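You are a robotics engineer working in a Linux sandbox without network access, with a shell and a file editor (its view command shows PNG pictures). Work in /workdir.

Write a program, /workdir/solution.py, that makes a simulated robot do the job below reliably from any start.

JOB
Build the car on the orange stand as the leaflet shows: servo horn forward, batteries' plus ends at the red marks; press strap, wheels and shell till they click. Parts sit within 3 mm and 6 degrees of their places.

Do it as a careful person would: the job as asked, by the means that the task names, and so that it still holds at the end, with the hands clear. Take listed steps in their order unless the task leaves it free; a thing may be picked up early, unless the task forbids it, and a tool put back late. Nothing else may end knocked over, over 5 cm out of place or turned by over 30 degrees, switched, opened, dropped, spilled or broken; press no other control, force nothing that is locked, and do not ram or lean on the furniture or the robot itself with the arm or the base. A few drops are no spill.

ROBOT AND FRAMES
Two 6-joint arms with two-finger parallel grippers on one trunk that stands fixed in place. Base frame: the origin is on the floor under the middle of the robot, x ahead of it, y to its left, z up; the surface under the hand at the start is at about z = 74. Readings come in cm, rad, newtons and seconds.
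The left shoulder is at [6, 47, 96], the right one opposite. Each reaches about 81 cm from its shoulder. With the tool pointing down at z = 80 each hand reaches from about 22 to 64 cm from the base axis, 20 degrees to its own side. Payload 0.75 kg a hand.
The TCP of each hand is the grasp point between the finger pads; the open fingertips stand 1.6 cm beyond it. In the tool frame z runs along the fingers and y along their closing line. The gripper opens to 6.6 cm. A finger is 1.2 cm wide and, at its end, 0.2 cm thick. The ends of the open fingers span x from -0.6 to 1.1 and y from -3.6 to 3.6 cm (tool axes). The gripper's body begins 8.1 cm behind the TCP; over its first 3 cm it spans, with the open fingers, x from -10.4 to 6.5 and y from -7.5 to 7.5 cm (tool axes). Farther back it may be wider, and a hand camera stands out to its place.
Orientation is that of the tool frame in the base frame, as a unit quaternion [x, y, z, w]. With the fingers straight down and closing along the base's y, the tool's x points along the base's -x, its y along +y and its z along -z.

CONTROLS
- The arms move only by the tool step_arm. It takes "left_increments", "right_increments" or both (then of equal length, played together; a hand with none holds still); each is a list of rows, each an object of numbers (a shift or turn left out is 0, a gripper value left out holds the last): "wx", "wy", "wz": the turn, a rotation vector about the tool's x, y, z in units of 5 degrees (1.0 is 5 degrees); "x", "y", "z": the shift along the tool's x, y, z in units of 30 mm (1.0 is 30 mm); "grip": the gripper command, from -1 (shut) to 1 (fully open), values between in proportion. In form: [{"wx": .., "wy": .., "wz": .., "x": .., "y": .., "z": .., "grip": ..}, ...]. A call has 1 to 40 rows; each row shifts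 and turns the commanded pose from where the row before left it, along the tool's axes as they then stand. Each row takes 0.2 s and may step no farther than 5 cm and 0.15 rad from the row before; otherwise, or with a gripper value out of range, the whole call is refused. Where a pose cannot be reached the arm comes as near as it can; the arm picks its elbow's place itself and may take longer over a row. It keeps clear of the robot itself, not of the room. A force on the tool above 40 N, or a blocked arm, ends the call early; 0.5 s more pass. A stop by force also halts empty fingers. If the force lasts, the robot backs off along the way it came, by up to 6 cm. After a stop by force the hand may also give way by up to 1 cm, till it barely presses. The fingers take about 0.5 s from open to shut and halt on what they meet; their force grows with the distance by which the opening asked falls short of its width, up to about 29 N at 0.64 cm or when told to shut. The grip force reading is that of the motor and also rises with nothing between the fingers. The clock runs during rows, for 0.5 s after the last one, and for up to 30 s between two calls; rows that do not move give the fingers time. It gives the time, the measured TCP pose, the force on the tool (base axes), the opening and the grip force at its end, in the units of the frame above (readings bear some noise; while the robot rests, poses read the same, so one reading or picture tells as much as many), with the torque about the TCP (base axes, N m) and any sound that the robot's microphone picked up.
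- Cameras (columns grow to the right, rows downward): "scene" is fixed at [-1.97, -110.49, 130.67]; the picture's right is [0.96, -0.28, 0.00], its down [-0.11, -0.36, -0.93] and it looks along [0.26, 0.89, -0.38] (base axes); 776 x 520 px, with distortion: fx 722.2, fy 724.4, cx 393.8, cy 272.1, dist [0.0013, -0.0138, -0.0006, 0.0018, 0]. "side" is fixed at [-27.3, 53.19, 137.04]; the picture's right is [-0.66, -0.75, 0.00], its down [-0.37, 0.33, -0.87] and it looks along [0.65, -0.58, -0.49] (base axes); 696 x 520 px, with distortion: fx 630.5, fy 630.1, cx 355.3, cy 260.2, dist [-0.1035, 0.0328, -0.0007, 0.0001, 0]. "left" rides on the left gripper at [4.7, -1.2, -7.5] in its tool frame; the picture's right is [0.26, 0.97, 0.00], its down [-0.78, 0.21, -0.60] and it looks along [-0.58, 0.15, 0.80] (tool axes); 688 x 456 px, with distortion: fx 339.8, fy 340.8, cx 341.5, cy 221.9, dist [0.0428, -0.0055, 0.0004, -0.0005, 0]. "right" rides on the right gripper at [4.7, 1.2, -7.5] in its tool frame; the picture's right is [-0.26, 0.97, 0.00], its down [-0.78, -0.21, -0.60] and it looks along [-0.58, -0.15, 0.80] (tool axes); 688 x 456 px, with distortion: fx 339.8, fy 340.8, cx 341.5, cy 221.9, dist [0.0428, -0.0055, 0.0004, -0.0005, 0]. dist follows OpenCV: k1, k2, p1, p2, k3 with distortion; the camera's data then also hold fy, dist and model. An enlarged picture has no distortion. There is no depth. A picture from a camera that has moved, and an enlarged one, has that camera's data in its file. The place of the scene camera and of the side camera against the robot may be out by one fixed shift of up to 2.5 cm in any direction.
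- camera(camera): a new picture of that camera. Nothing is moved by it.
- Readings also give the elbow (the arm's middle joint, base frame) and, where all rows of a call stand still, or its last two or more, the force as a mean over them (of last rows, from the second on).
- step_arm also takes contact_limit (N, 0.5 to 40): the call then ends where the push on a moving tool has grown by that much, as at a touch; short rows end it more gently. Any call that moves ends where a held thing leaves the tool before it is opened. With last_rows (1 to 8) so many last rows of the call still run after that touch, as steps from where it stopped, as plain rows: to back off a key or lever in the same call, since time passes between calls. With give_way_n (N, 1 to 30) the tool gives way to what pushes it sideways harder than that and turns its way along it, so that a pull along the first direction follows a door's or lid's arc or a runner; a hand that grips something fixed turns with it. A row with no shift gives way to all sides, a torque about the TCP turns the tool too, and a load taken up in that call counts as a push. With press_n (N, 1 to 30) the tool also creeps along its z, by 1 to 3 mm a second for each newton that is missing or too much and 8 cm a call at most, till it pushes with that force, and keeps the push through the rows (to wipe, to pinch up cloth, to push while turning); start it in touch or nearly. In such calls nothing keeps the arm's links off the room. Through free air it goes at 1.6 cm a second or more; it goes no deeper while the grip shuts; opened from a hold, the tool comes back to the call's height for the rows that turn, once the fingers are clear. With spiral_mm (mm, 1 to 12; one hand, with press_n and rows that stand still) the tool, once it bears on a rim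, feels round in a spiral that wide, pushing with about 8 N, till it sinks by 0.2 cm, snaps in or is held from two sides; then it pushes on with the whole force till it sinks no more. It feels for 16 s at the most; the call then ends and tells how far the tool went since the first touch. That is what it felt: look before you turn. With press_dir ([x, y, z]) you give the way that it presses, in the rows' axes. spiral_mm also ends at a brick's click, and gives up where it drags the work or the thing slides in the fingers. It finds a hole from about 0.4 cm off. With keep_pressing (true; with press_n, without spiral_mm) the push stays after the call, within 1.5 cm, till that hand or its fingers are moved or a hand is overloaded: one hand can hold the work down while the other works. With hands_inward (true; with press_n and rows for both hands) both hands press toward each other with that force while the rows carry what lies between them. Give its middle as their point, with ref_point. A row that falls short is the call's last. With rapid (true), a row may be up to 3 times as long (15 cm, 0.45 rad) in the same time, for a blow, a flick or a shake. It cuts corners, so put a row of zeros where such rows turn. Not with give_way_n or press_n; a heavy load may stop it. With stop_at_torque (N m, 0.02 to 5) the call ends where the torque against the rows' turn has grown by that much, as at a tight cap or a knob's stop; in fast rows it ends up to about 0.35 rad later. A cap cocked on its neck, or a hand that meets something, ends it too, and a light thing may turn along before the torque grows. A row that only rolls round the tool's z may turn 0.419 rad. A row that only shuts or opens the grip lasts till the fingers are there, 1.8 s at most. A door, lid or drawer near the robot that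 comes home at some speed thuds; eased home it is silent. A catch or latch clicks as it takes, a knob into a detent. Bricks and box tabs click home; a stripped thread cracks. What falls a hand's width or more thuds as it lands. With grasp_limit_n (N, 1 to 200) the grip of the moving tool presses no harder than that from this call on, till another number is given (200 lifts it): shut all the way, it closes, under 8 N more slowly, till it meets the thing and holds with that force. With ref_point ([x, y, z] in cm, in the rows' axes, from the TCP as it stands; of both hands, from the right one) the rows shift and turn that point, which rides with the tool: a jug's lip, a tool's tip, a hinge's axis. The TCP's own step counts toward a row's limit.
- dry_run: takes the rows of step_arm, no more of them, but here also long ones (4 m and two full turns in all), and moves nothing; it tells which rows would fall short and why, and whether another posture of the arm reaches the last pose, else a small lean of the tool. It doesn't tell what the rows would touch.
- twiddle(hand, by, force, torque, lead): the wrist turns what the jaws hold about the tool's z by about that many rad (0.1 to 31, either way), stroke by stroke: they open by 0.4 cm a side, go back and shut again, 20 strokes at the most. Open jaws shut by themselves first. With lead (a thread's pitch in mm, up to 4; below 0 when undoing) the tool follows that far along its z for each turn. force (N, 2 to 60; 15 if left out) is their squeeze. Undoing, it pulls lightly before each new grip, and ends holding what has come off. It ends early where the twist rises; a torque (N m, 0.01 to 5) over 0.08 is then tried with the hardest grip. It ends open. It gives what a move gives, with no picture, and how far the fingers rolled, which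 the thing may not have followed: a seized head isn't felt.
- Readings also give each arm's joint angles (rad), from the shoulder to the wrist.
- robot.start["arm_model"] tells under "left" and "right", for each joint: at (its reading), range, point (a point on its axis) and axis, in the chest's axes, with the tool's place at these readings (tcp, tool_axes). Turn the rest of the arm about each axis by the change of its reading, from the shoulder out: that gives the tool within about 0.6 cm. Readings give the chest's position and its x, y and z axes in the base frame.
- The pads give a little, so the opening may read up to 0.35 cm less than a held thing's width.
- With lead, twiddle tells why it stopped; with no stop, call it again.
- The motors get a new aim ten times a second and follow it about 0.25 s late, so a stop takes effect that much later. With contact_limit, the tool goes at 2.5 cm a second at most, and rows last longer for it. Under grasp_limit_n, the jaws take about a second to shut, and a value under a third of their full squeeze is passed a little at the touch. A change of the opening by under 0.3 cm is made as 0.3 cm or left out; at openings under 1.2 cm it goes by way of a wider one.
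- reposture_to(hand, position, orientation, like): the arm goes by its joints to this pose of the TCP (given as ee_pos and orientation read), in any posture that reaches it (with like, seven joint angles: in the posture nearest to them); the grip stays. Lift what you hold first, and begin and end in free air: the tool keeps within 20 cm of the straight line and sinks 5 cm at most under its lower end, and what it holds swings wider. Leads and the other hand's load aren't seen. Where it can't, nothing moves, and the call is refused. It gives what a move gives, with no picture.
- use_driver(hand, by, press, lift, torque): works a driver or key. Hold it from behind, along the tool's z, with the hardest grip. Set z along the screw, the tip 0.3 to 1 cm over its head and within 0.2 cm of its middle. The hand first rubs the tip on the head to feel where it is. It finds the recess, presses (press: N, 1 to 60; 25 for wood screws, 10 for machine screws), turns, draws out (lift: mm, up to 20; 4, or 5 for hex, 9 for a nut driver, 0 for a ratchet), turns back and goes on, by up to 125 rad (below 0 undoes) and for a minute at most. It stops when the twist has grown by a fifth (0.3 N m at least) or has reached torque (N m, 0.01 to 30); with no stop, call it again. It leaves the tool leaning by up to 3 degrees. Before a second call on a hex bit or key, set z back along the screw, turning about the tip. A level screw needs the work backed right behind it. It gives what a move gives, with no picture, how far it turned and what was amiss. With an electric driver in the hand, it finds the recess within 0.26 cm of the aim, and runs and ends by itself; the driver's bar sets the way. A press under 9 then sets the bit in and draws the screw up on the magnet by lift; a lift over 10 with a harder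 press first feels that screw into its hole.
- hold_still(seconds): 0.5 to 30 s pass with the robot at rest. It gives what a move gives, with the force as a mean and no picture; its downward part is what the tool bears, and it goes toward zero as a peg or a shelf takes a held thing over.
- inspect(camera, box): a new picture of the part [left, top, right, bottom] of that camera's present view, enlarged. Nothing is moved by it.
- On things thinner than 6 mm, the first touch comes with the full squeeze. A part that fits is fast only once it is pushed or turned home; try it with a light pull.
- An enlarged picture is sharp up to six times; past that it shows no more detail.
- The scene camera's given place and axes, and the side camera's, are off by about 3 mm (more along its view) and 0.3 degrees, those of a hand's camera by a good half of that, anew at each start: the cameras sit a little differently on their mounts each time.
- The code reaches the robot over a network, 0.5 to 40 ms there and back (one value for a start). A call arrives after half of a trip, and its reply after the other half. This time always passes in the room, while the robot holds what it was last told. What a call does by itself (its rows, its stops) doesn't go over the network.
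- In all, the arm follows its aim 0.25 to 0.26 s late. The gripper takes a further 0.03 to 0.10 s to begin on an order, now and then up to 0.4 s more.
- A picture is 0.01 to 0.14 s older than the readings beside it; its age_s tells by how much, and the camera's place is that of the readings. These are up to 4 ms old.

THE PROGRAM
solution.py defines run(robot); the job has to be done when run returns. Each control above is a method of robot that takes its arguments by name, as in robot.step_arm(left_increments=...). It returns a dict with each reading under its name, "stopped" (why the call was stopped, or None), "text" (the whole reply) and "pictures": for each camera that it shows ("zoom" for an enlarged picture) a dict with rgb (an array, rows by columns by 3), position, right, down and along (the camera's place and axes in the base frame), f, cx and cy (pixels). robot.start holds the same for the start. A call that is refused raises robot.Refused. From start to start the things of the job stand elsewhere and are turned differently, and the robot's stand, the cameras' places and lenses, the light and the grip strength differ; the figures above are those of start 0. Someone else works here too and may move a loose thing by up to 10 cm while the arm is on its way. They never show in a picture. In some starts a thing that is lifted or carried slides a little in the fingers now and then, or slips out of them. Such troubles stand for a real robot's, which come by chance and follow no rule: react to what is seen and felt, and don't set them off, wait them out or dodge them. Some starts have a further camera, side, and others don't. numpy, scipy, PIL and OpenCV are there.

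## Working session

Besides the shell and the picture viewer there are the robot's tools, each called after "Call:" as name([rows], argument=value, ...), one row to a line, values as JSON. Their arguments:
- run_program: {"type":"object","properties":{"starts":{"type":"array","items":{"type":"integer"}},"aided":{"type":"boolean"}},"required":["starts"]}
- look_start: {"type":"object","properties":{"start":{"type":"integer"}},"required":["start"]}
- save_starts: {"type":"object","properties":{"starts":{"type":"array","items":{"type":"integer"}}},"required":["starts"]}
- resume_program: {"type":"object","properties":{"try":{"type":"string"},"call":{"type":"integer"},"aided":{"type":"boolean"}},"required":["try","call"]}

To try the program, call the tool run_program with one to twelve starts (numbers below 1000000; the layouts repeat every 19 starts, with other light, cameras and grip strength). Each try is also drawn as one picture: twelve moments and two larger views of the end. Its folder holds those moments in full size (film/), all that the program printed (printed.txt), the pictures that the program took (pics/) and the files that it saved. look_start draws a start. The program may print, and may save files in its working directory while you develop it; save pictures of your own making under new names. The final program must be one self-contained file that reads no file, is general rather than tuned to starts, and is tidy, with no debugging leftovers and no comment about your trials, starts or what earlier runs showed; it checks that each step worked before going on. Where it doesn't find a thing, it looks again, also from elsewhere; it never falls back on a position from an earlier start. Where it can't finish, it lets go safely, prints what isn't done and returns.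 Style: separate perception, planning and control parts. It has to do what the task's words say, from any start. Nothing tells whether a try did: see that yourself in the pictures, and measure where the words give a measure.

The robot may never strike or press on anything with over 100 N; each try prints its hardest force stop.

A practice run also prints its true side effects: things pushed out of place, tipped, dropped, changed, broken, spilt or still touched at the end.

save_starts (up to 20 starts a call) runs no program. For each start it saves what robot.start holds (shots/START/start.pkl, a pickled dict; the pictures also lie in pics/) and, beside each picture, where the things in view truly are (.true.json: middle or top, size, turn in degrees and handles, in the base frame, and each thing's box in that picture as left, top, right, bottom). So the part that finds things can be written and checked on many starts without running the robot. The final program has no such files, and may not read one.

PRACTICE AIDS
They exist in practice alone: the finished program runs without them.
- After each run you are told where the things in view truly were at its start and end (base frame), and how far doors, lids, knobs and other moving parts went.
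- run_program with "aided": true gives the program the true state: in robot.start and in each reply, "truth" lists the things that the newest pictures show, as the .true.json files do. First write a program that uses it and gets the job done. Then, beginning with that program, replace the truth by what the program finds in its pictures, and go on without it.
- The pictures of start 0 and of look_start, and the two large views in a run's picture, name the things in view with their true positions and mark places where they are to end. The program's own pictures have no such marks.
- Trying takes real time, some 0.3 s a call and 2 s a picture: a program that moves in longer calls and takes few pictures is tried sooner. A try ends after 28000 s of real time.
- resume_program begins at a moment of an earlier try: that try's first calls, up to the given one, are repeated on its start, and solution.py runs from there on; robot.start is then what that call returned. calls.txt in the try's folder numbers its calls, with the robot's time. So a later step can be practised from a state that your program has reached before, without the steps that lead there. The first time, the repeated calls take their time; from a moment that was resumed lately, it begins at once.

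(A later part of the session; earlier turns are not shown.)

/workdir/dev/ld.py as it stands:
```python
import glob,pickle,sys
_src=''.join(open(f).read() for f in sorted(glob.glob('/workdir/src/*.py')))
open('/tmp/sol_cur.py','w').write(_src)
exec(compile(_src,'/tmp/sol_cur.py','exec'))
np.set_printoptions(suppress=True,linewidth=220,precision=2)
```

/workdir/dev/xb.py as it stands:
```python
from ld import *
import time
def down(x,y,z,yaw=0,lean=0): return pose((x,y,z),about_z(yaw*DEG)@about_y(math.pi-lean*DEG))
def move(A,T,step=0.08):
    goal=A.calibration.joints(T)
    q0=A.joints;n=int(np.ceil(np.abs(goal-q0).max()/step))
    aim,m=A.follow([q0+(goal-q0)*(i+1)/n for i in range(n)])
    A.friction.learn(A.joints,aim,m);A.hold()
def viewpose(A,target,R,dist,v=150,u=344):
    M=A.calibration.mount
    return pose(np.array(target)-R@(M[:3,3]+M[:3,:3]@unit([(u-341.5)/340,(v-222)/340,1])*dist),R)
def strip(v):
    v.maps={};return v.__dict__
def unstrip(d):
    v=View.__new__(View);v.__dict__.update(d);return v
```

View /workdir/runs/036_start102/film.png

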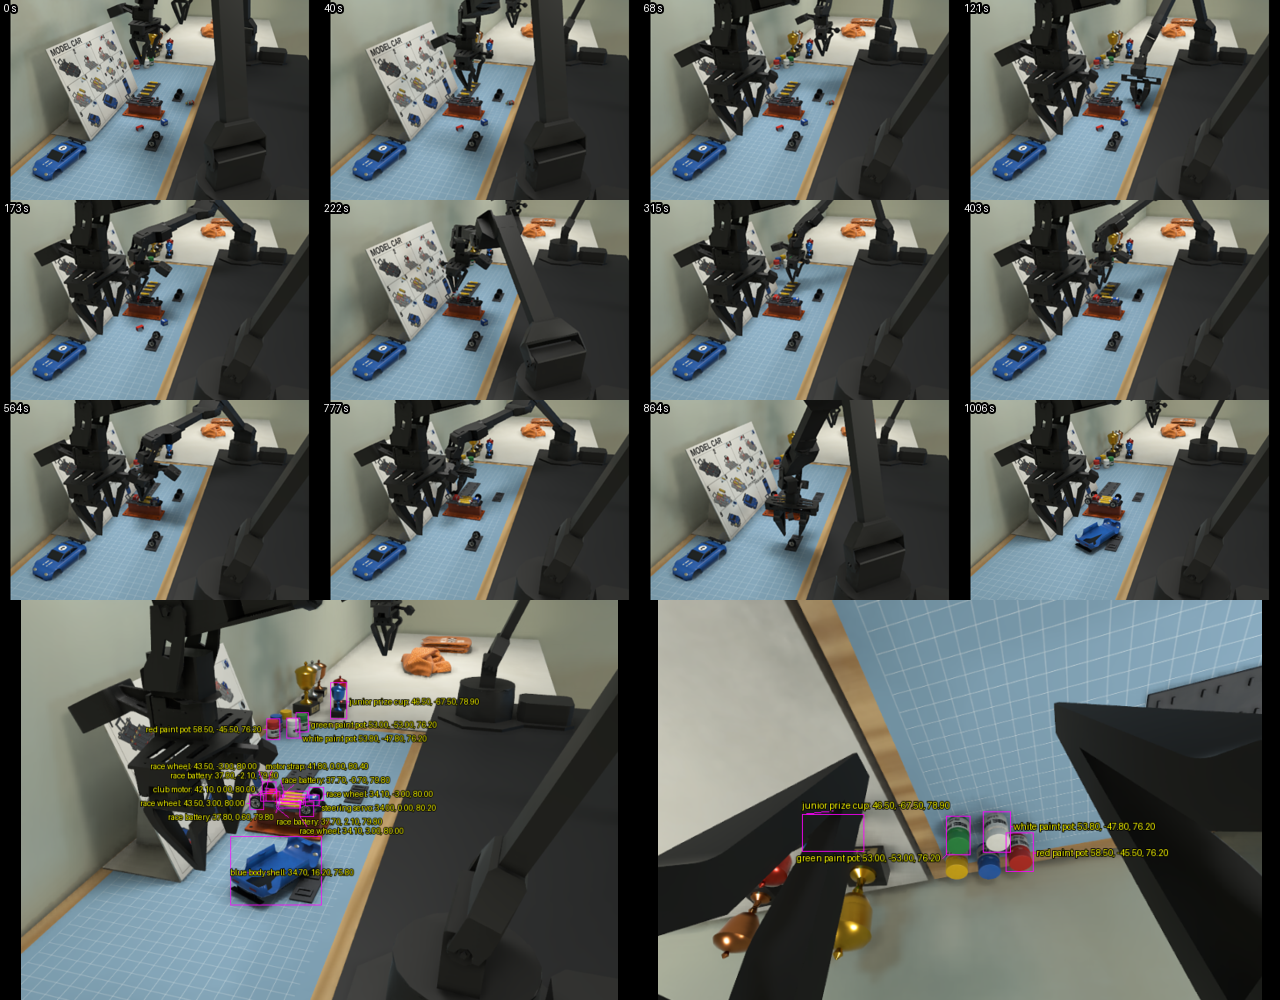

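```bash
cd /workdir; ls; cat solution.py; ls dev src; cat dev/x6.py; wc -l src/*.py
```

```text
dev
pics
runs
shots
solution.py
src
start0
import sys; sys.path.insert(0,'/workdir/dev')
from x6 import run, CFG, x1
x1.WALL[0]=600
CFG.update(done=11,side='left',layout=7)
dev:
__pycache__
ax.py
base.py
bd.py
build.py
c_chassis.py
c_fing.py
c_parts.py
c_parts2.py
calib.py
chassis.pkl
dl.py
dr.py
ed.py
em.py
fingers.pkl
grid0.py
h1.py
h2.py
hs.py
hy.py
hy2.py
k.py
kp.py
ld.py
lst.py
m1.py
m_left.png
m_right.png
m_scene.png
mont.py
o1.py
o10.py
o2.py
o3.py
o4.py
o5.py
o6.py
o7.py
o8.py
o9.py
ortho.py
p1.py
p_motor.png
p_servo.png
p_shell.png
p_strap.png
parts3.pkl
pl.py
pl2.py
r
rm.py
rt.py
s.png
s2.png
sheet.py
show.py
sm.py
sol_033.py
src_ctx4
src_ctx5
src_ctx6
src_ctx7
src_ctx8
src_ctx9
survey3.pkl
sysid.py
sysid2.py
t1.py
t2.py
t3.py
t4.py
t5.py
t6.py
t7.py
tj.py
tr.py
ws.py
x1.py
x2.py
x3.py
x4.py
x6.py
xb.py

src:
00_head.py
10_const.py
15_shapes.py
16_models.py
17_kinds.py
20_camera.py
25_fit.py
27_find.py
28_scene.py
30_kinematics.py
35_plan.py
50_arm.py
60_job.py
"""dev harness: resume after a natural slip"""
from xb import *
import ld,x1
CFG=dict(done=10,side='right',layout=0)
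def run(robot):
    real=robot;saved=pickle.load(open(f'/workdir/shots/{CFG["layout"]}/start.pkl','rb'))
    s=CFG['side']
    real.step_arm(**{s+'_increments':[{'grip':1.0},{'z':-1.0},{'z':-1.0},{'z':-1.0},{'x':0.0}]})
    a,b=real.camera(camera='left'),real.camera(camera='right')
    start={**saved,**real.start,**real.hold_still(seconds=0.5),'pictures':{'left':a['pictures']['left'],'right':b['pictures']['right']}}
    class W:
        def __getattr__(self,name): return start if name=='start' else getattr(real,name)
    search=ld.Scout.search;racks=ld.Scene.note_racks;state={}
    def nr(self,view):
        n=len(self.parts);racks(self,view)
        if CFG['done']>=10: del self.parts[n:]
    def se(self,*kinds):
        if not state:
            state['x']=1;sc=self.scene
            for st in STEPS[:CFG['done']]:
                p=Part(st.kind,sc.stand@st.seat,True);p.step=st;sc.parts.append(p)
            st=STEPS[CFG['done']]
            search(self,*[k for k in kinds if k is not st.kind])
            sc.last_seen[st.kind]=(sc.stand@st.seat)[:3,3]+2*Z
            return search(self,st.kind)
        search(self,*kinds)
    ld.Scout.search=se;ld.Scene.note_racks=nr
    x1.run(W())
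    83 src/00_head.py
    13 src/10_const.py
    98 src/15_shapes.py
   107 src/16_models.py
   139 src/17_kinds.py
   180 src/20_camera.py
   120 src/25_fit.py
   182 src/27_find.py
   263 src/28_scene.py
   125 src/30_kinematics.py
   314 src/35_plan.py
   225 src/50_arm.py
   492 src/60_job.py
  2341 total
```

```bash
cd /workdir; cat src/00_head.py src/10_const.py src/17_kinds.py src/27_find.py
```

```text
"""Builds the model car on its stand with two soft-jointed arms.

Lengths are in cm and angles in rad. A pose is a 4 x 4 matrix. The world frame is that of the
cutting mat's grid, which lies close to the robot's base frame.
"""
import itertools
import math
import time

import cv2
import numpy as np
from scipy.spatial import ConvexHull
from scipy.spatial.distance import cdist
from scipy.spatial.transform import Rotation

# ======================================================================================
# Geometry
# ======================================================================================

X, Y, Z = np.eye(3)
DEG = math.pi / 180


def turn(vector):
    """Rotation matrix of a rotation vector."""
    return cv2.Rodrigues(np.asarray(vector, float))[0]


def turn_vector(matrix):
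    return Rotation.from_matrix(matrix).as_rotvec()


def pose(position=(0, 0, 0), rotation=None):
    result = np.eye(4)
    result[:3, 3] = position
    if rotation is not None:
        result[:3, :3] = rotation
    return result


def flat_pose(x, y, z, yaw=0.0):
    return pose((x, y, z), turn(yaw * Z))


def inverse(frame):
    return pose(-frame[:3, :3].T @ frame[:3, 3], frame[:3, :3].T)


def carry(frame, points):
    return np.asarray(points, float) @ frame[:3, :3].T + frame[:3, 3]


def shifted(frame, shift):
    return pose(shift) @ frame


def nudged(frame, step):
    """The frame after a shift (step[:3]) and a turn about its own origin (step[3:])."""
    return pose(frame[:3, 3] + step[:3], turn(step[3:]) @ frame[:3, :3])


def difference(frame, origin):
    """The step that nudges `origin` into `frame`."""
    return np.r_[frame[:3, 3] - origin[:3, 3], turn_vector(frame[:3, :3] @ origin[:3, :3].T)]


def yaw_of(frame):
    return math.atan2(frame[1, 0], frame[0, 0])


def wrap(value, period=2 * math.pi):
    return (value + period / 2) % period - period / 2


def unit(vectors):
    vectors = np.asarray(vectors, float)
    return vectors / np.maximum(np.linalg.norm(vectors, axis=-1, keepdims=True), 1e-12)


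def tukey(residuals, reach):
    return np.clip(1 - (residuals / reach) ** 2, 0, 1) ** 2


TABLE_Z = 74.0
GRID = 2.0
MAT_COLOUR = np.array([150, 180, 195], np.float32)
REACHABLE = np.array([(18, -55), (72, 55)])
FULL_OPENING = 6.6
class Keep(list):  #D
    def append(self, k): d = {**k[2].__dict__, "maps": {}, "hand": [f for s, f in k[2].hand]}; d["rgb"] = cv2.imencode(".jpg", d["rgb"], [1, 96])[1]; list.append(self, (k[0], k[1], d, *k[3:]))  #D
    def extend(self, ks): [self.append(k) for k in ks]  #D
TRACE, KEEP, LOG, LAST = [], Keep(), [], {}  #D
def TRUTH(part): return [(t["centre"][1], t["centre"][2], t["tilt"]) for t in LAST.get("truth") or [] if part.kind.name in t["name"].split()[-1] and t["centre"][2] > 78]  #D
def note(*a): LOG.append(" ".join("%.2f" % v if isinstance(v, float) else str(v) for v in a))  #D


# ======================================================================================
# The kinds of part, how they may be held, and where they go
# ======================================================================================

def cycle(axis, count):
    return [pose(rotation=turn(2 * math.pi * k / count * axis)) for k in range(count)]


class Grip:
    """The tool's pose in the part's frame, the width between the fingers, and how poor a hold it is."""

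    def __init__(self, frame, width, cost):
        self.frame, self.width, self.cost = frame, width, cost


def grips(centre, closing, width, depths, lean_limit=180, slides=(0,), cost=0.0, down=-Z):
    """Holds with this closing line, leant about it in steps from the way `down`; earlier depths and slides are the better ones."""
    result = []
    for lean in np.arange(-lean_limit, min(lean_limit, 175) + 1, 7.5):
        along = turn(lean * DEG * closing) @ down
        for (d, depth), (s, slide), across in itertools.product(enumerate(depths), enumerate(slides), (closing, -closing)):
            frame = pose(centre + depth * along + slide * np.cross(closing, down), np.c_[np.cross(across, along), across, along])
            result.append(Grip(frame, width, cost + 0.6 * d + 0.2 * s))
    return result


class Kind:
    """A kind of part.

    mark: the paint that gives it away, and the least and most area that this covers
    twins: the turns that leave it the same
    rests: the ways it can lie, upright first, each with the height of its origin
    lead: how far from its seat it is still clear of the chassis
    mouth: how near its seat it gets only if it has found the way in
    poise: its pose from the seat when it is let go, if it is laid in with its -x end first
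    berth: how far the fingers keep from everything else at its seat
    play: the most misfit at which it counts as seated
    gives: the shares of its width that it may shrink to in a grip
    topple: the most that it may be tilted when it is put down
    """

    def __init__(self, name, shape, mark, holds, twins, rests, lead, mouth=0.0, poise=None, berth=0.06, play=0.36,
                 clicks=False, gives=(), topple=20 * DEG):
        self.name, self.shape, self.grips, self.twins = name, shape, holds, np.array(twins)
        self.paint, self.areas = mark[0], mark[1:]
        self.gripped = [shape] + [shape.narrowed(share) for share in gives]
        self.backdrop = Shape(shape.solids, -0.08, span=4)
        self.rests = [pose(height * Z, turn(tilt * DEG * axis)) for axis, tilt, height in rests]
        self.lead, self.mouth, self.poise = lead, mouth, poise
        self.berth, self.play, self.clicks, self.topple = berth, play, clicks, topple

    def twin_near(self, frame, other):
        twins = frame @ self.twins
        return twins[(twins[:, :3, :3] * other[:3, :3]).sum((1, 2)).argmax()]

    def misfit(self, frame, other):
        """How far at most a point of the part moves from one pose to the other. A round part's roll does not count."""
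        step = difference(self.twin_near(frame, other), other)
        if len(self.twins) > 2:
            axis = unit(other[:3, :3] @ turn_vector(self.twins[1, :3, :3]))
            step[3:] -= (step[3:] @ axis) * axis
        return np.linalg.norm(step[:3]) + self.shape.radius * np.linalg.norm(step[3:])

    def tilt(self, frame):
        """How far the part is from upright."""
        return math.acos(np.clip((frame @ self.twins)[:, 2, 2].max(), -1, 1))

    def attitudes(self):
        """Turns of the part that leave no gap of more than some 15 degrees among all that it can have."""
        ups = []
        for up in unit(sorted(itertools.product(range(-3, 4), repeat=3), key=lambda v: (np.abs(v).sum(), -v[2]))[1:]):
            if all((self.twins[:, :3, :3] @ up @ other).max() < math.cos(17 * DEG) for other in ups):
                ups.append(up)
        return [turn(yaw * DEG * Z) @ Rotation.align_vectors([Z], [up])[0].as_matrix() for up in ups for yaw in range(0, 360, 20)]

    def lowest(self, frame):
        return carry(frame, self.shape.corners)[:, 2].min()

    def askew(self, frame):
        """Poses on one of its lower edges, from which the part is sure to fall into this pose."""
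        corners, middle, tipped = carry(frame, self.shape.corners), carry(frame, self.shape.middle), []
        base = corners[corners[:, 2] < self.lowest(frame) + 0.04]
        for axis in (side * axis for axis in frame[:3, :3].T if abs(axis[2]) < 0.1 for side in (-1, 1)):
            way = np.cross(axis, Z)
            edge = base[(base @ way).argmax()]
            angle = min(self.topple, 0.82 * math.atan2((edge - middle) @ way, (middle - edge)[2]))
            if angle > 5 * DEG:
                other = pose(edge, turn(angle * axis)) @ shifted(frame, -edge)
                tipped.append(shifted(other, (self.lowest(frame) - self.lowest(other)) * Z))
        return tipped


MOTORS = Kind("motor", MOTOR, ("red", 0.2, 7),
              grips(0.06 * X, Y, 2.0, (0.15, 0.0), 45) + grips(0.33 * X, X, 3.41, (0.25,), 90, cost=3)
              + grips(0.06 * X, Z, 1.54, (0.15,), 30, cost=3, down=-Y), cycle(X, 2),
              [(X, 0, 0.77), (X, 90, 1.0), (X, 45, 1.0), (X, -45, 1.0)], lead=0.6, poise=pose((0.2, 0, 0.19), turn(-7.5 * DEG * Y)), play=0.24)
STRAPS = Kind("strap", STRAP, ("red", 0.3, 9),
              grips(0 * X, Y, 2.43, (0.3, 0.1)) + grips(0.45 * Z, X, 1.19, (0.0,), cost=2), cycle(Z, 2),
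              [(X, 0, 0.635), (Y, 90, 0.595), (X, 90, 1.215), (X, 180, 0.635)], lead=1.0, mouth=0.4, play=0.5, clicks=True)
SERVOS = Kind("servo", SERVO, ("blue", 0.4, 12),
              grips(0 * X, Y, 1.58, (0.1, -0.15)) + grips(0 * X, X, 1.98, (-0.15, -0.35), cost=0.5), cycle(Z, 1),
              [(X, 0, 0.85), (X, 90, 0.79), (X, -90, 0.79), (Y, 90, 0.99), (Y, -90, 0.99), (X, 180, 1.0)], lead=0.65, mouth=0.2)
BATTERIES = Kind("battery", BATTERY, ("yellow", 0.8, 9),
                 grips(0 * X, Y, 1.04, (0.12, 0.0), 30, slides=(-0.65, 0, 0.65))
                 + grips(0 * X, Y, 1.04, (0.05,), 52.5, slides=(0, -1.4, 1.4), cost=5) + grips(0 * X, X, 4.4, (0.1,), 0, cost=6), cycle(X, 48),
                 [(X, 0, 0.52)], lead=1.0, poise=pose((0.2, 0, 0.52), turn(-10 * DEG * Y)), berth=0.25)
WHEELS = Kind("wheel", WHEEL, ("rack", 1, 14),
              grips(0 * X, X, 2.48, (0.35, 0.22, 0.1), 60, slides=(0.1, 0.25, 0.38))
              + grips(0 * X, X, 2.48, (0.08,), 90, cost=2.5) + grips(0 * X, Y, 0.98, (0.0,), 0, cost=4), cycle(Y, 48),
              [(X, 0, 1.24), (X, 90, 0.49), (X, -90, 0.49)], lead=0.8, mouth=0.3, berth=0.13, play=0.5, clicks=True, topple=10 * DEG)
SHELLS = Kind("shell", SHELL, ("blue", 12, 200),
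              grips(np.array([1.0, 0, 3.2]), Y, 4.63, (0.35, 0.2), 45)
              + both_sides(lambda s: grips(np.array([0.1, s * 3.6, 1.15]), Y, 0.25, (0.0,), 52.5, cost=8, down=Z)
                           + grips(np.array([1.5, s * 2.7, 1.2]), Z, 2.4, (0.0,), 30, cost=8, down=-s * Y)), cycle(Z, 1),
              [(X, 0, 0.0), (Y, -168, 3.58), (X, 90, 3.7), (X, -90, 3.7)], lead=1.1, mouth=0.6, play=0.7, clicks=True, gives=[0.92],
              topple=62 * DEG)
KINDS = SHELLS, STRAPS, SERVOS, MOTORS, BATTERIES, WHEELS


class Step:
    """A part's seat on the chassis, and the side that it comes in from."""

    def __init__(self, title, kind, position, yaw=0, entry=Z):
        self.title, self.kind, self.entry = title, kind, entry
        self.seat = flat_pose(*position, yaw * DEG)
        self.release = self.seat if kind.poise is None else self.seat @ kind.poise


STEPS = [
    Step("motor", MOTORS, (3.03, 0, 0.78)),
    Step("motor strap", STRAPS, (3.11, 0, 1.16)),
    Step("steering servo", SERVOS, (-4.665, 0, 0.85)),
    *[Step(f"battery in bay {int(k + 2.5)}", BATTERIES, (-0.96, k * BAY_PITCH, 0.52), yaw)
      for k, yaw in ((-1.5, 180), (0.5, 180), (-0.5, 0), (1.5, 0))],
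    *[Step(f"{end} {name} wheel", WHEELS, (x - 0.02, side * 3.0, AXLE_Z + 0.035), 90 - 90 * side, side * Y)
      for name, side in (("left", -1), ("right", 1)) for end, x in zip(("front", "rear"), AXLES_X)],
    Step("body shell", SHELLS, (0, 0, 0))]


# ======================================================================================
# Perception: finding things by their colours
# ======================================================================================

def mat_colour(view):
    image = cv2.GaussianBlur(view.rgb, (0, 0), 1.0)[::3, ::3].astype(np.float32)
    red, green, blue = cv2.split(image)
    on_mat = (blue > 1.12 * red) & (green > 1.06 * red) & (blue < 1.7 * red) & (green > 60)
    return np.median(image[on_mat], axis=0) if on_mat.mean() > 0.02 else MAT_COLOUR


def band(values, *limits):
    """Rises from 0 to 1 between the first two limits, and falls again between any further two."""
    return np.interp(values, limits, (0, 1, 1, 0)[:len(limits)]).astype(np.float32)


def likeness(rgb, mat):
    """For each paint, how much each pixel looks like it, with the mat as the standard of colour."""
    image = rgb.astype(np.float32) * (MAT_COLOUR / mat / MAT_COLOUR[2]) + 0.02
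    hue, depth, light = cv2.split(cv2.cvtColor(image, cv2.COLOR_RGB2HSV))
    hue, blueness = wrap(hue - 120, 360) + 120, band(1 - image[..., 1] / image[..., 2], 0.125, 0.175)
    pale, dim = 1 - band(depth, 0.13, 0.21), 1 - band(depth, 0.3, 0.5)
    return {
        "red": band(hue, -30, -18, 11, 18) * band(depth, 0.3, 0.45) * band(light, 0.2, 0.3),
        "orange": band(hue, 3, 10, 26, 32) * band(depth, 0.45, 0.58) * band(light, 0.15, 0.25),
        "yellow": band(hue, 34, 41, 60, 70) * band(depth, 0.42, 0.55) * band(light, 0.35, 0.5),
        "brass": band(hue, 20, 30, 60, 75) * band(depth, 0.12, 0.25),
        "blue": band(hue, 195, 203, 235, 250) * blueness * band(depth, 0.2, 0.28) * band(light, 0.22, 0.32),
        "white": pale * band(light, 0.6, 0.9),
        "paper": (1 - band(depth, 0.2, 0.3)) * (1 - band(hue, 100, 180)) * band(light, 0.5, 0.7),
        "grey": np.maximum(pale, dim * (1 - band(light, 0.5, 0.7))) * band(light, 0.15, 0.3),
        "tyre": dim * (1 - band(light, 0.7, 0.95)),
        "rack": dim * (1 - band(light, 0.52, 0.68)),
        "black": (1 - band(light, 0.28, 0.5)) * (1 - band(depth, 0.5, 0.7)),
        "mat": band(hue, 165, 185, 225, 240) * band(depth, 0.08, 0.15, 0.4, 0.5) * band(light, 0.4, 0.55) * (1 - blueness)}


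def colours(view):
    if "colours" not in view.maps:
        view.maps["colours"] = likeness(cv2.GaussianBlur(view.rgb, (0, 0), 0.7), view.mat)
    return view.maps["colours"]


def hidden(view, points, obstacles, margin=0.0):
    covered = np.zeros(len(points), bool)
    for shape, frame in [*view.hand, *obstacles]:
        local = inverse(frame)
        eye = carry(local, view.frame[:3, 3])
        targets = eye + shape.span * (carry(local, points) - eye)
        near = np.nonzero(shape.bounds.hides(eye, targets, -0.7) & ~covered)[0]
        covered[near] = shape.hides(eye, targets[near], min(shape.slack, -margin) if margin else shape.slack)
    return covered


def blobs(view, paint, height, areas, obstacles, flat=()):
    """Middles of the patches of a paint whose area at that height is within the range, largest first.
    What obstacles hide is left out, and so is what shows against the `flat` things."""
    rows, columns = np.nonzero(colours(view)[paint][::2, ::2] > 0.5)
    if not len(rows):
        return []
    points = view.on_plane(2.0 * np.c_[columns, rows], height)
    usable = (points[:, :2] > REACHABLE[0]).all(1) & (points[:, :2] < REACHABLE[1]).all(1)
    usable[usable] = ~hidden(view, points[usable], obstacles, 0.25)
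    usable[usable] = ~hidden(view, view.on_plane(2.0 * np.c_[columns, rows][usable], TABLE_Z), flat, 0.25)
    rows, columns, points = rows[usable], columns[usable], points[usable]
    marks = np.zeros((view.height // 2 + 1, view.width // 2 + 1), np.uint8)
    marks[rows, columns] = 1
    labels = cv2.connectedComponents(cv2.dilate(marks, np.ones((3, 3), np.uint8)))[1][rows, columns]
    sizes = (2 * carry(inverse(view.frame), points)[:, 2] / view.f) ** 2
    found = [(sizes[labels == label].sum(), points[labels == label].mean(0)) for label in np.unique(labels)]
    return [middle for area, middle in sorted(found, key=lambda pair: -pair[0]) if areas[0] < area < areas[1]]


class Patch:
    """The part of a view round a place, against which paintings of a shape are matched."""
    RADIUS = 26

    def __init__(self, view, shape, middle, slide, obstacles):
        self.view, self.shape = view, shape
        depth = carry(inverse(view.frame), middle)[2]
        slant = np.linalg.norm(middle - view.frame[:3, 3]) / depth
        self.scale = self.RADIUS * depth / (shape.radius * view.f * slant)
        self.slide = int(slide * self.RADIUS / shape.radius) + 1
        self.size = 2 * (self.RADIUS + 4)
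        span = self.size + 2 * self.slide
        self.corner = view.project(middle) - span / 2 / self.scale
        pixels = self.corner + np.stack(np.meshgrid(np.arange(span), np.arange(span)), -1) / self.scale
        flat = pixels.reshape(-1, 2)
        self.seen = (view.inside(flat) & ~hidden(view, view.on_plane(flat, middle[2]), obstacles)).reshape(span, span)
        smooth = cv2.GaussianBlur(view.rgb, (0, 0), max(0.5, 0.4 / self.scale))
        self.likeness = likeness(sample(smooth, pixels), view.mat)
        self.evidence = {paint: ((self.likeness[paint] - 0.3 - 0.5 * self.likeness["mat"]) / 0.7 * self.seen).astype(np.float32)
                         for paint in shape.paints}

    def painting(self, frame):
        """For each pixel the number of the paint that the shape shows there, or -1."""
        canvas = np.full((self.size, self.size), -1, np.int16)
        offsets = self.view.project(carry(frame, self.shape.corners)) - self.view.project(carry(frame, self.shape.middle))
        pixels = np.round((offsets * self.scale + self.size / 2) * 16).astype(np.int32)
        middles = carry(frame, self.shape.middles)
        for k in np.argsort(middles[:, 2] - 0.1 * np.linalg.norm(middles - self.view.frame[:3, 3], axis=1)):
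            outline = cv2.convexHull(pixels[self.shape.first_corner[k]:self.shape.first_corner[k + 1]])
            cv2.fillConvexPoly(canvas, outline, self.shape.paints.index(self.shape.solids[k].paint), shift=4)
        return canvas

    def match(self, frame):
        """The pose slid sideways to where the colours agree best, and the evidence for it."""
        canvas = self.painting(frame)
        scores = sum(cv2.matchTemplate(self.evidence[paint], (canvas == k).astype(np.float32), cv2.TM_CCORR)
                     for k, paint in enumerate(self.shape.paints))
        _, score, _, place = cv2.minMaxLoc(scores)
        middle = carry(frame, self.shape.middle)
        pixel = self.corner + (np.array(place) + self.size / 2) / self.scale
        return shifted(frame, self.view.on_plane(pixel, middle[2])[0] - middle), score

    def agreement(self, frame):
        """How well the visible part of the shape has its colours (1 at best), and how much of it is visible."""
        canvas, inner = self.painting(frame), np.s_[self.slide:-self.slide, self.slide:-self.slide]
        visible = np.count_nonzero(self.seen[inner] & (canvas >= 0))
        score = sum(self.evidence[paint][inner][canvas == k].sum() for k, paint in enumerate(self.shape.paints))
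        return score / max(visible, 1), visible / max(np.count_nonzero(canvas >= 0), 1)


class Sighting:
    """A fitted pose with the share of its outline on edges, the agreement of its colours, and the share in view."""

    def __init__(self, views, shape, start, prior, obstacles, reach):
        self.frame, self.edges, self.crispness = fit_shape(views, shape, start, prior, obstacles, reach)
        patches = [Patch(view, shape, carry(self.frame, shape.middle), 0, obstacles) for view in views]
        self.colours, self.visible = max((patch.agreement(self.frame) for patch in patches), key=lambda pair: pair[1])
        self.merit = self.edges + self.colours

    def beats(self, edges, colours, visible):
        return self.edges > edges and self.colours > colours and self.visible > visible

    def __str__(self): return "%s yaw %d up %.2f  %.2f %.2f %.2f" % (self.frame[:3, 3], yaw_of(self.frame) / DEG, self.frame[2, 2], self.edges, self.colours, self.visible)  #D


ON_TABLE = stiffness((1, 1, 0.01), (0.2 * DEG, 0.2 * DEG, 20 * DEG))
PROPPED = stiffness((0.1, 0.1, 0.03), 1.5 * DEG)


def recognise(views, shape, spot, rests, obstacles, prior=ON_TABLE, finalists=3):
    """The best sighting of a shape that lies near a spot in one of these ways, turned anyhow."""
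    frames = [flat_pose(*spot, yaw) @ rest for rest in rests for yaw in np.arange(0, 360, 12) * DEG]
    frames = [shifted(frame, (spot - carry(frame, shape.middle)) * (1, 1, 0)) for frame in frames]
    middle = np.mean([carry(frame, shape.middle) for frame in frames], axis=0)
    patch = Patch(views[-1], shape, middle, 0.2 + 0.9 * shape.radius, obstacles)
    chosen = []
    for frame, _ in sorted((patch.match(patch.match(frame)[0]) for frame in frames), key=lambda pair: -pair[1]):
        if len(chosen) < finalists and all(np.linalg.norm(difference(frame, other)[3:]) > 30 * DEG for other in chosen):
            turned = (patch.match(nudged(frame, np.r_[0, 0, 0, 0, 0, yaw * DEG])) for yaw in (0, -3, 3, -6, 6))
            chosen.append(max(turned, key=lambda pair: pair[1])[0])
    return max((Sighting(views, shape, frame, prior, obstacles, 0.2 + 0.08 * shape.radius) for frame in chosen),
               key=lambda sighting: sighting.merit)


def recognise_askew(views, kind, spot, obstacles):
    """Sightings from two sides of a part that lies near a spot in any attitude."""
    shape, eyes = kind.shape, np.array([view.frame[:3, 3] for view in views])
    patches = [Patch(view, shape, spot, 1.5 + 0.6 * shape.radius, obstacles) for view in views]

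    def match(frame):
        slid, scores = zip(*(patch.match(frame) for patch in patches))
        sights = unit([carry(other, shape.middle) for other in slid] - eyes)
        across = np.eye(3) - sights[:, :, None] * sights[:, None]
        middle = np.linalg.solve(across.sum(0), np.einsum("kij,kj->i", across, eyes))
        miss = np.linalg.norm(across[0] @ (middle - eyes[0]))
        return shifted(frame, middle - carry(frame, shape.middle)), sum(scores) * tukey(miss, 0.4 * shape.radius)

    def best(frames):
        return sorted(map(match, frames), key=lambda pair: -pair[1])

    chosen = []
    for frame, _ in best(frame for frame, _ in best(pose(spot - way @ shape.middle, way) for way in kind.attitudes())[:150]):
        if len(chosen) < 10 and all(kind.misfit(frame, other) > 0.5 * shape.radius for other in chosen):
            chosen.append(frame)
    for span in (9 * DEG, 5 * DEG, 3 * DEG):
        chosen = [best(nudged(frame, np.r_[0, 0, 0, span * axis]) for axis in (0 * X, X, Y, Z, -X, -Y, -Z))[0][0] for frame in chosen]
    return [Sighting(views, shape, frame, stiffness(0.5, 10 * DEG), obstacles, 0.2 + 0.06 * shape.radius) for frame in chosen]
```

```bash
cd /workdir; cat src/28_scene.py
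```

```text
# ======================================================================================
# Perception: what is where
# ======================================================================================

def find_fingers(views, opening):
    """The camera's pose from the fingertips, as views of the open fingers show it. Their frames are the stated one."""
    fingers = Shape(finger_solids(opening)[::2])
    knuckles = [(Shape(finger_solids(opening)[1::2], -0.6), np.eye(4))]
    starts = [pose(shift) for shift in np.vstack([np.zeros(3), 0.3 * np.eye(3), -0.3 * np.eye(3)])]
    fits = [fit_shape(views, fingers, start, stiffness(0.3, 0.4 * DEG), knuckles, 0.35, np.eye(4)) for start in starts]
    frame, score, _ = max(fits, key=lambda fit: fit[1])
    return inverse(frame) @ views[0].frame, score


def find_leaflet(views, stand):
    """The leaflet's pose behind the stand that best parts what looks like paper from what looks like mat."""
    eyes, points, votes = [], [], []
    for view in views:
        rows, columns = np.mgrid[2:view.height:5, 2:view.width:5].reshape(2, -1)
        spots = view.on_plane(np.c_[columns, rows], TABLE_Z)
        local = carry(inverse(stand), spots)
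        near = (np.abs(local[:, 0] - 12) < 7) & (np.abs(local[:, 1]) < 34)
        near[near] = ~hidden(view, spots[near], [(STAND, stand)])
        eyes.append(view.frame[:3, 3]), points.append(spots[near])
        votes.append((0.3 + 0.7 * colours(view)["paper"] - 1.3 * colours(view)["mat"])[rows, columns][near])

    def frame(place):
        return stand @ flat_pose(place[0], place[1], -CHASSIS_HEIGHT, place[2] * DEG)

    def score(place):
        local = inverse(frame(place))
        return sum(vote[LEAFLET.hides(carry(local, eye), carry(local, spots))].sum() for eye, spots, vote in zip(eyes, points, votes))

    place = np.array([11.0, 0, 0])
    for span in (8, 3, 1.5):
        for axis in (1, 0, 2):
            place = max((place + step * np.eye(3)[axis] for step in sorted(np.linspace(-span, span, 13), key=abs)), key=score)
    return frame(place)


def spokes_up_front(views, frame, before=None):
    """A wheel's pose turned so that its spokes are on the side where a view shows them; its other face is dark.
    Where no view shows a face, they stay on the side where they were before."""
    turned = frame @ flat_pose(0, 0, 0, math.pi)
    view = max(views, key=lambda view: abs(unit(carry(inverse(frame), view.frame[:3, 3]))[1]))
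    eye = carry(inverse(frame), view.frame[:3, 3])
    if abs(unit(eye)[1]) < 0.15:
        return turned if before is not None and frame[:3, 1] @ before[:3, 1] < 0 else frame
    angles = np.linspace(0, math.pi, 40)
    rim = np.c_[np.cos(angles), 0 * angles, np.sin(angles)] * np.sign(eye[2])
    face, wall = (np.percentile(sample(paint_map(view, "grey"), view.project(carry(frame, np.vstack(
        [radius * rim + 0.48 * np.sign(eye[1]) * Y for radius in radii])))), share)
        for radii, share in (((0.6, 0.7, 0.78), 75), ((0.95, 1.05), 50)))
    note("   spokes", float(face - wall), eye[1])  #D
    return frame if (face - wall > 0.2) == (eye[1] > 0) else turned


def refit(views, shape, frame, prior, obstacles, steps):
    """A sighting of a shape near a pose, sought from each of these steps. The farther off, the crisper it has to be."""
    def merit(fit):
        step = difference(fit[0], frame)
        return fit[2] - 0.15 * (np.linalg.norm(step[:3]) + min(shape.radius, 2) * np.linalg.norm(step[3:]))

    best = max((fit_shape(views, shape, nudged(frame, step), prior, obstacles, 0.25) for step in steps), key=merit)
    return Sighting(views, shape, best[0], prior, obstacles, 0.05)


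def find_held(view, part, tool):
    """Sights a part between the fingers, where it can slide and swivel but not move along their closing line."""
    axes = tool[:3, :3]
    prior = stiffness((0.2, 0.04, 0.12), np.array([1, 3, 1.5]) * DEG, axes)
    steps = [np.r_[axes @ (x, 0, z), swivel * DEG * axes[:, 1]]
             for x, z, swivel in itertools.product((-0.3, 0, 0.3), (-0.25, 0, 0.25, 0.5), (-10, 0, 10))]
    return max((refit([view], shape, tool @ part.held, prior, [], steps) for shape in part.kind.gripped), key=lambda seen: seen.crispness)


class Part:
    """`propped` tells that it does not simply lie flat, `held` is its pose in the hand, `step` is set once it is seated,
    `views` have shown it since it was last touched, and `barred` are the tool poses at which it could not be taken."""

    def __init__(self, kind, frame, propped=False, views=()):
        self.kind, self.frame, self.propped, self.views = kind, frame, propped, list(views)
        self.step = self.held = None
        self.barred = []

    @property
    def middle(self):
        return carry(self.frame, self.kind.shape.middle)


class Scene:
    CELL = 0.5

    def __init__(self):
        self.stand = None
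        self.fixtures = [(PLINTH, np.eye(4))]
        self.racks = []
        self.parts = []
        self.last_seen = {}
        axes = [np.arange(low, high, self.CELL) for low, high in REACHABLE.T]
        self.cells = np.stack(np.meshgrid(*axes, [TABLE_Z], indexing="ij"), -1)[:, :, 0]
        self.bare = np.zeros(self.cells.shape[:2], bool)

    def shapes(self, *without):
        return [(part.kind.shape, part.frame) for part in self.parts if part not in without]

    def obstacles(self, *without):
        stand = [] if self.stand is None else [(STAND, self.stand)]
        return stand + self.fixtures + self.racks + self.shapes(*without)

    def loose(self, kind):
        return [part for part in self.parts if part.kind is kind and part.step is None]

    def forget(self, part):
        self.parts.remove(part)
        self.last_seen[part.kind] = part.middle

    def undone(self):
        return [step for step in STEPS if not any(part.step is step for part in self.parts)]

    def note_seated(self, part):
        """A part that needs no press may have fallen right into a seat."""
        kind = part.kind
        for step in self.undone():
            if step.kind is kind and not kind.clicks and kind.misfit(part.frame, self.stand @ step.seat) < kind.play:
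                part.step, part.frame = step, self.stand @ step.seat

    def missing(self, kind):
        return sum(step.kind is kind for step in STEPS) - sum(part.kind is kind for part in self.parts)

    def has_racks(self, kind):
        shape, count = (WHEEL_RACK, 2) if kind is WHEELS else (BATTERY_RACK, 1)
        return sum(known is shape for known, _ in self.racks) == count

    def on_chassis(self, spot):
        local = carry(inverse(self.stand), spot)
        return abs(local[0]) < 7.5 and abs(local[1]) < 4 and local[2] > -1

    def by_stand(self, spot):
        return (np.abs(carry(inverse(self.stand), spot)[:2]) < (10, 7)).all()

    def floor(self, spot):
        """The point under a spot on which a part would lie."""
        for height, supports in ((0.53, [(STAND, self.stand)]), (0.4, self.racks)):
            if any(shape.depth(carry(inverse(frame), (*spot[:2], TABLE_Z + 0.2))) < 0 for shape, frame in supports):
                return np.r_[spot[:2], TABLE_Z + height]
        return np.r_[spot[:2], TABLE_Z]

    def vacant(self, *without):
        """The cells where nothing is known to stand."""
        points = self.cells + 0.3 * Z
        return np.all([shape.bounds.depth(carry(inverse(frame), points)) > 0.15 for shape, frame in self.obstacles(*without)], axis=0)

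    def in_sight(self, view):
        """The cells where a view would show a small part whole."""
        points = self.cells + 0.8 * Z
        local = carry(inverse(view.frame), points)
        seen = (local[..., 2] > 1) & (np.linalg.norm(local, axis=-1) < 42) & view.inside(view.pixels(local), 10)
        seen[seen] = ~hidden(view, points[seen], [])
        seen = cv2.erode(seen.astype(np.uint8), np.ones((7, 7), np.uint8)) > 0
        seen[seen] = ~hidden(view, points[seen], self.obstacles())
        return seen

    def note_mat(self, view):
        local = carry(inverse(view.frame), self.cells)
        pixels = view.pixels(local)
        self.bare |= (local[..., 2] > 1) & view.inside(pixels, 4) & (sample(cv2.blur(colours(view)["mat"], (5, 5)), pixels) > 0.4)

    def note_racks(self, view):
        """Finds racks. A wheel is taken to stand in each cradle, spokes outward, until a close look tells more."""
        cells = blobs(view, "yellow", TABLE_Z + 1, BATTERIES.areas, self.obstacles())
        for kind, shape, areas, least in ((BATTERIES, BATTERY_RACK, (40, 130), 0.25), (WHEELS, WHEEL_RACK, (12, 60), 0.7)):
            spots = blobs(view, "rack", TABLE_Z + 0.4, areas, self.obstacles(), self.racks)
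            for spot in spots + ([np.median(cells, axis=0)] if shape is BATTERY_RACK and len(cells) > 2 else []):
                if self.has_racks(kind):
                    break
                seen = recognise([view], shape, np.r_[spot[:2], TABLE_Z], [np.eye(4)], self.obstacles())
                note("   rack", areas, seen)  #D
                if seen.beats(0.85, least, 0.5):
                    outward = seen.frame[:3, 1] @ (seen.frame - self.stand)[:3, 3] > 0
                    frame = seen.frame @ flat_pose(0, 0, 0, 0 if outward else math.pi)
                    self.racks.append((shape, frame))
                    if shape is WHEEL_RACK:
                        self.parts += [Part(WHEELS, frame @ pose((0, y, 1.63)), propped=True) for y in (-2.3, 2.3)]

    def note_stand(self, views):
        """The stand's pose by one arm's present views, which cancels the error in that camera's place."""
        prior = stiffness((0.15, 0.15, 0.03), np.array([0.05, 0.05, 0.3]) * DEG)
        frame, score, _ = fit_shape(views, STAND, self.stand, prior, self.shapes(), 0.15)
        note("  stand", difference(frame, self.stand)[:3], yaw_of(frame) / DEG, score)  #D
        if score < 0.5:
            return self.stand
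        self.stand = nudged(self.stand, 0.4 * difference(frame, self.stand))
        for part in self.parts:
            if part.step is not None:
                part.frame = self.stand @ part.step.seat
        return frame

    def spots(self, view, kind):
        """Places in a view where a part of this kind may be that is not known yet."""
        height = TABLE_Z + max(0.9, kind.shape.middle[2] + kind.rests[0][2, 3])
        return blobs(view, kind.paint, height, kind.areas, self.obstacles(), self.racks if kind is WHEELS else [])

    def spots_on_chassis(self, view, kind):
        """Places on the chassis where a view shows more of a kind's paint than the known things account for."""
        alike = [(shape if shape is kind.shape else shape.painted(kind.paint), frame) for shape, frame in self.obstacles()
                 if shape is kind.shape or kind.paint in shape.paints]
        return [spot for spot in blobs(view, kind.paint, self.stand[2, 3] + 1, kind.areas, [], alike) if self.on_chassis(spot)]

    def sight_lying(self, views, kind, spot, rests, obstacles):
        """A sighting of a part that lies in one of these ways on whatever is under it."""
        floor, finalists = self.floor(spot), 4 * len(rests) - 1
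        seen = recognise(views, kind.shape, floor, rests, obstacles, finalists=finalists)
        under = self.floor(carry(seen.frame, kind.shape.middle))
        return seen if under[2] == floor[2] else recognise(views, kind.shape, under, rests, obstacles, finalists=finalists)

    def identify(self, view, kind, spot, known=None):
        """The part that an enlarged view shows at a spot, or None. `known` is the one that was there before."""
        obstacles, sightings, fallen = self.obstacles(known), [], kind in self.last_seen
        if known is not None and (known.propped or fallen):
            steps = [np.r_[0.4 * shift, 0, 0, 0] for shift in (0 * X, X, Y, -X, -Y)]
            sightings.append(refit([view], kind.shape, known.frame, PROPPED if known.propped else ON_TABLE, obstacles, steps))
        for rests in (kind.rests[:1], kind.rests[1:]):
            if rests and not self.on_chassis(spot) and (fallen or all(seen.merit < 1.3 for seen in sightings)):
                sightings.append(self.sight_lying([view], kind, spot, rests, obstacles))
        seen = max(sightings, key=lambda seen: seen.merit)
        unmoved = known is not None and np.linalg.norm(carry(seen.frame, kind.shape.middle) - known.middle) < 0.6
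        earlier = known.views[:3] if unmoved and fallen else []
        seen = max(sightings, key=lambda seen: seen.merit + sum(
            Sighting([other], kind.shape, seen.frame, PROPPED, obstacles, 0.1).merit for other in earlier))
        note("   see", kind.name, seen)  #D
        KEEP.append(("identify", kind.name, view, seen.frame, spot))  #D
        edges, visible = (0.55, 0.3) if known is not None else (0.78 if fallen else 0.55, 0.55)
        if not seen.beats(edges, 0.1, visible) or seen.merit < 0.88:
            return None
        frame = spokes_up_front([view], seen.frame, known and known.frame) if kind is WHEELS else seen.frame
        return Part(kind, frame, known is not None and known.propped and seen is sightings[0], [view] + earlier)

    def identify_askew(self, views, kind, spot):
        """The part that enlarged views from two sides show near a spot, lying on anything and anyhow; or None."""
        known, points = self.obstacles(), np.vstack([kind.shape.middles, kind.shape.corners])
        covers = known + [(kind.backdrop, part.frame) for part in self.parts if part.kind is kind]
        sightings = [seen for seen in recognise_askew(views, kind, spot, covers)
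                     if -0.25 - 0.04 * kind.shape.radius < room(carry(seen.frame, points), 0, known) < 1.0]
        seen = askew = max(sightings, key=lambda seen: seen.merit + seen.crispness, default=None)
        note("   askew", kind.name, seen, LAST.get("truth") and [(t["centre"], t["tilt"], t["yaw"]) for t in LAST["truth"] if kind.name in t["name"].split()[-1]])  #D
        KEEP.extend(("askew", kind.name, view, pose(spot) if seen is None else seen.frame, spot, [(p.kind.name, p.frame) for p in self.parts], self.stand, self.racks) for view in views)  #D
        if askew is not None and askew.frame[2, 3] < self.stand[2, 3] - 1:
            flat = self.sight_lying(views, kind, carry(askew.frame, kind.shape.middle), kind.rests, covers)
            seen = flat if flat.merit > askew.merit - 0.05 else askew
            note("   askew flat", flat, seen is flat)  #D
        if seen is None or not seen.beats(0.55, 0.1, 0.3) or seen.merit < 0.88:
            return None
        part = Part(kind, spokes_up_front(views, seen.frame) if kind is WHEELS else seen.frame, seen is askew, views)
        self.note_seated(part)
        return part

    def find_near(self, views, part):
        """Sights a part that may sit askew near its pose on the chassis."""
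        steps = [np.r_[shift, 0, 0, 0] for shift in 0.4 * np.array([0 * Z, Z, Z + X, Z - X, Z + Y, Z - Y, 2 * Z])]
        return refit(views, part.kind.shape, part.frame, stiffness(0.2, 5 * DEG), self.obstacles(part), steps)
```

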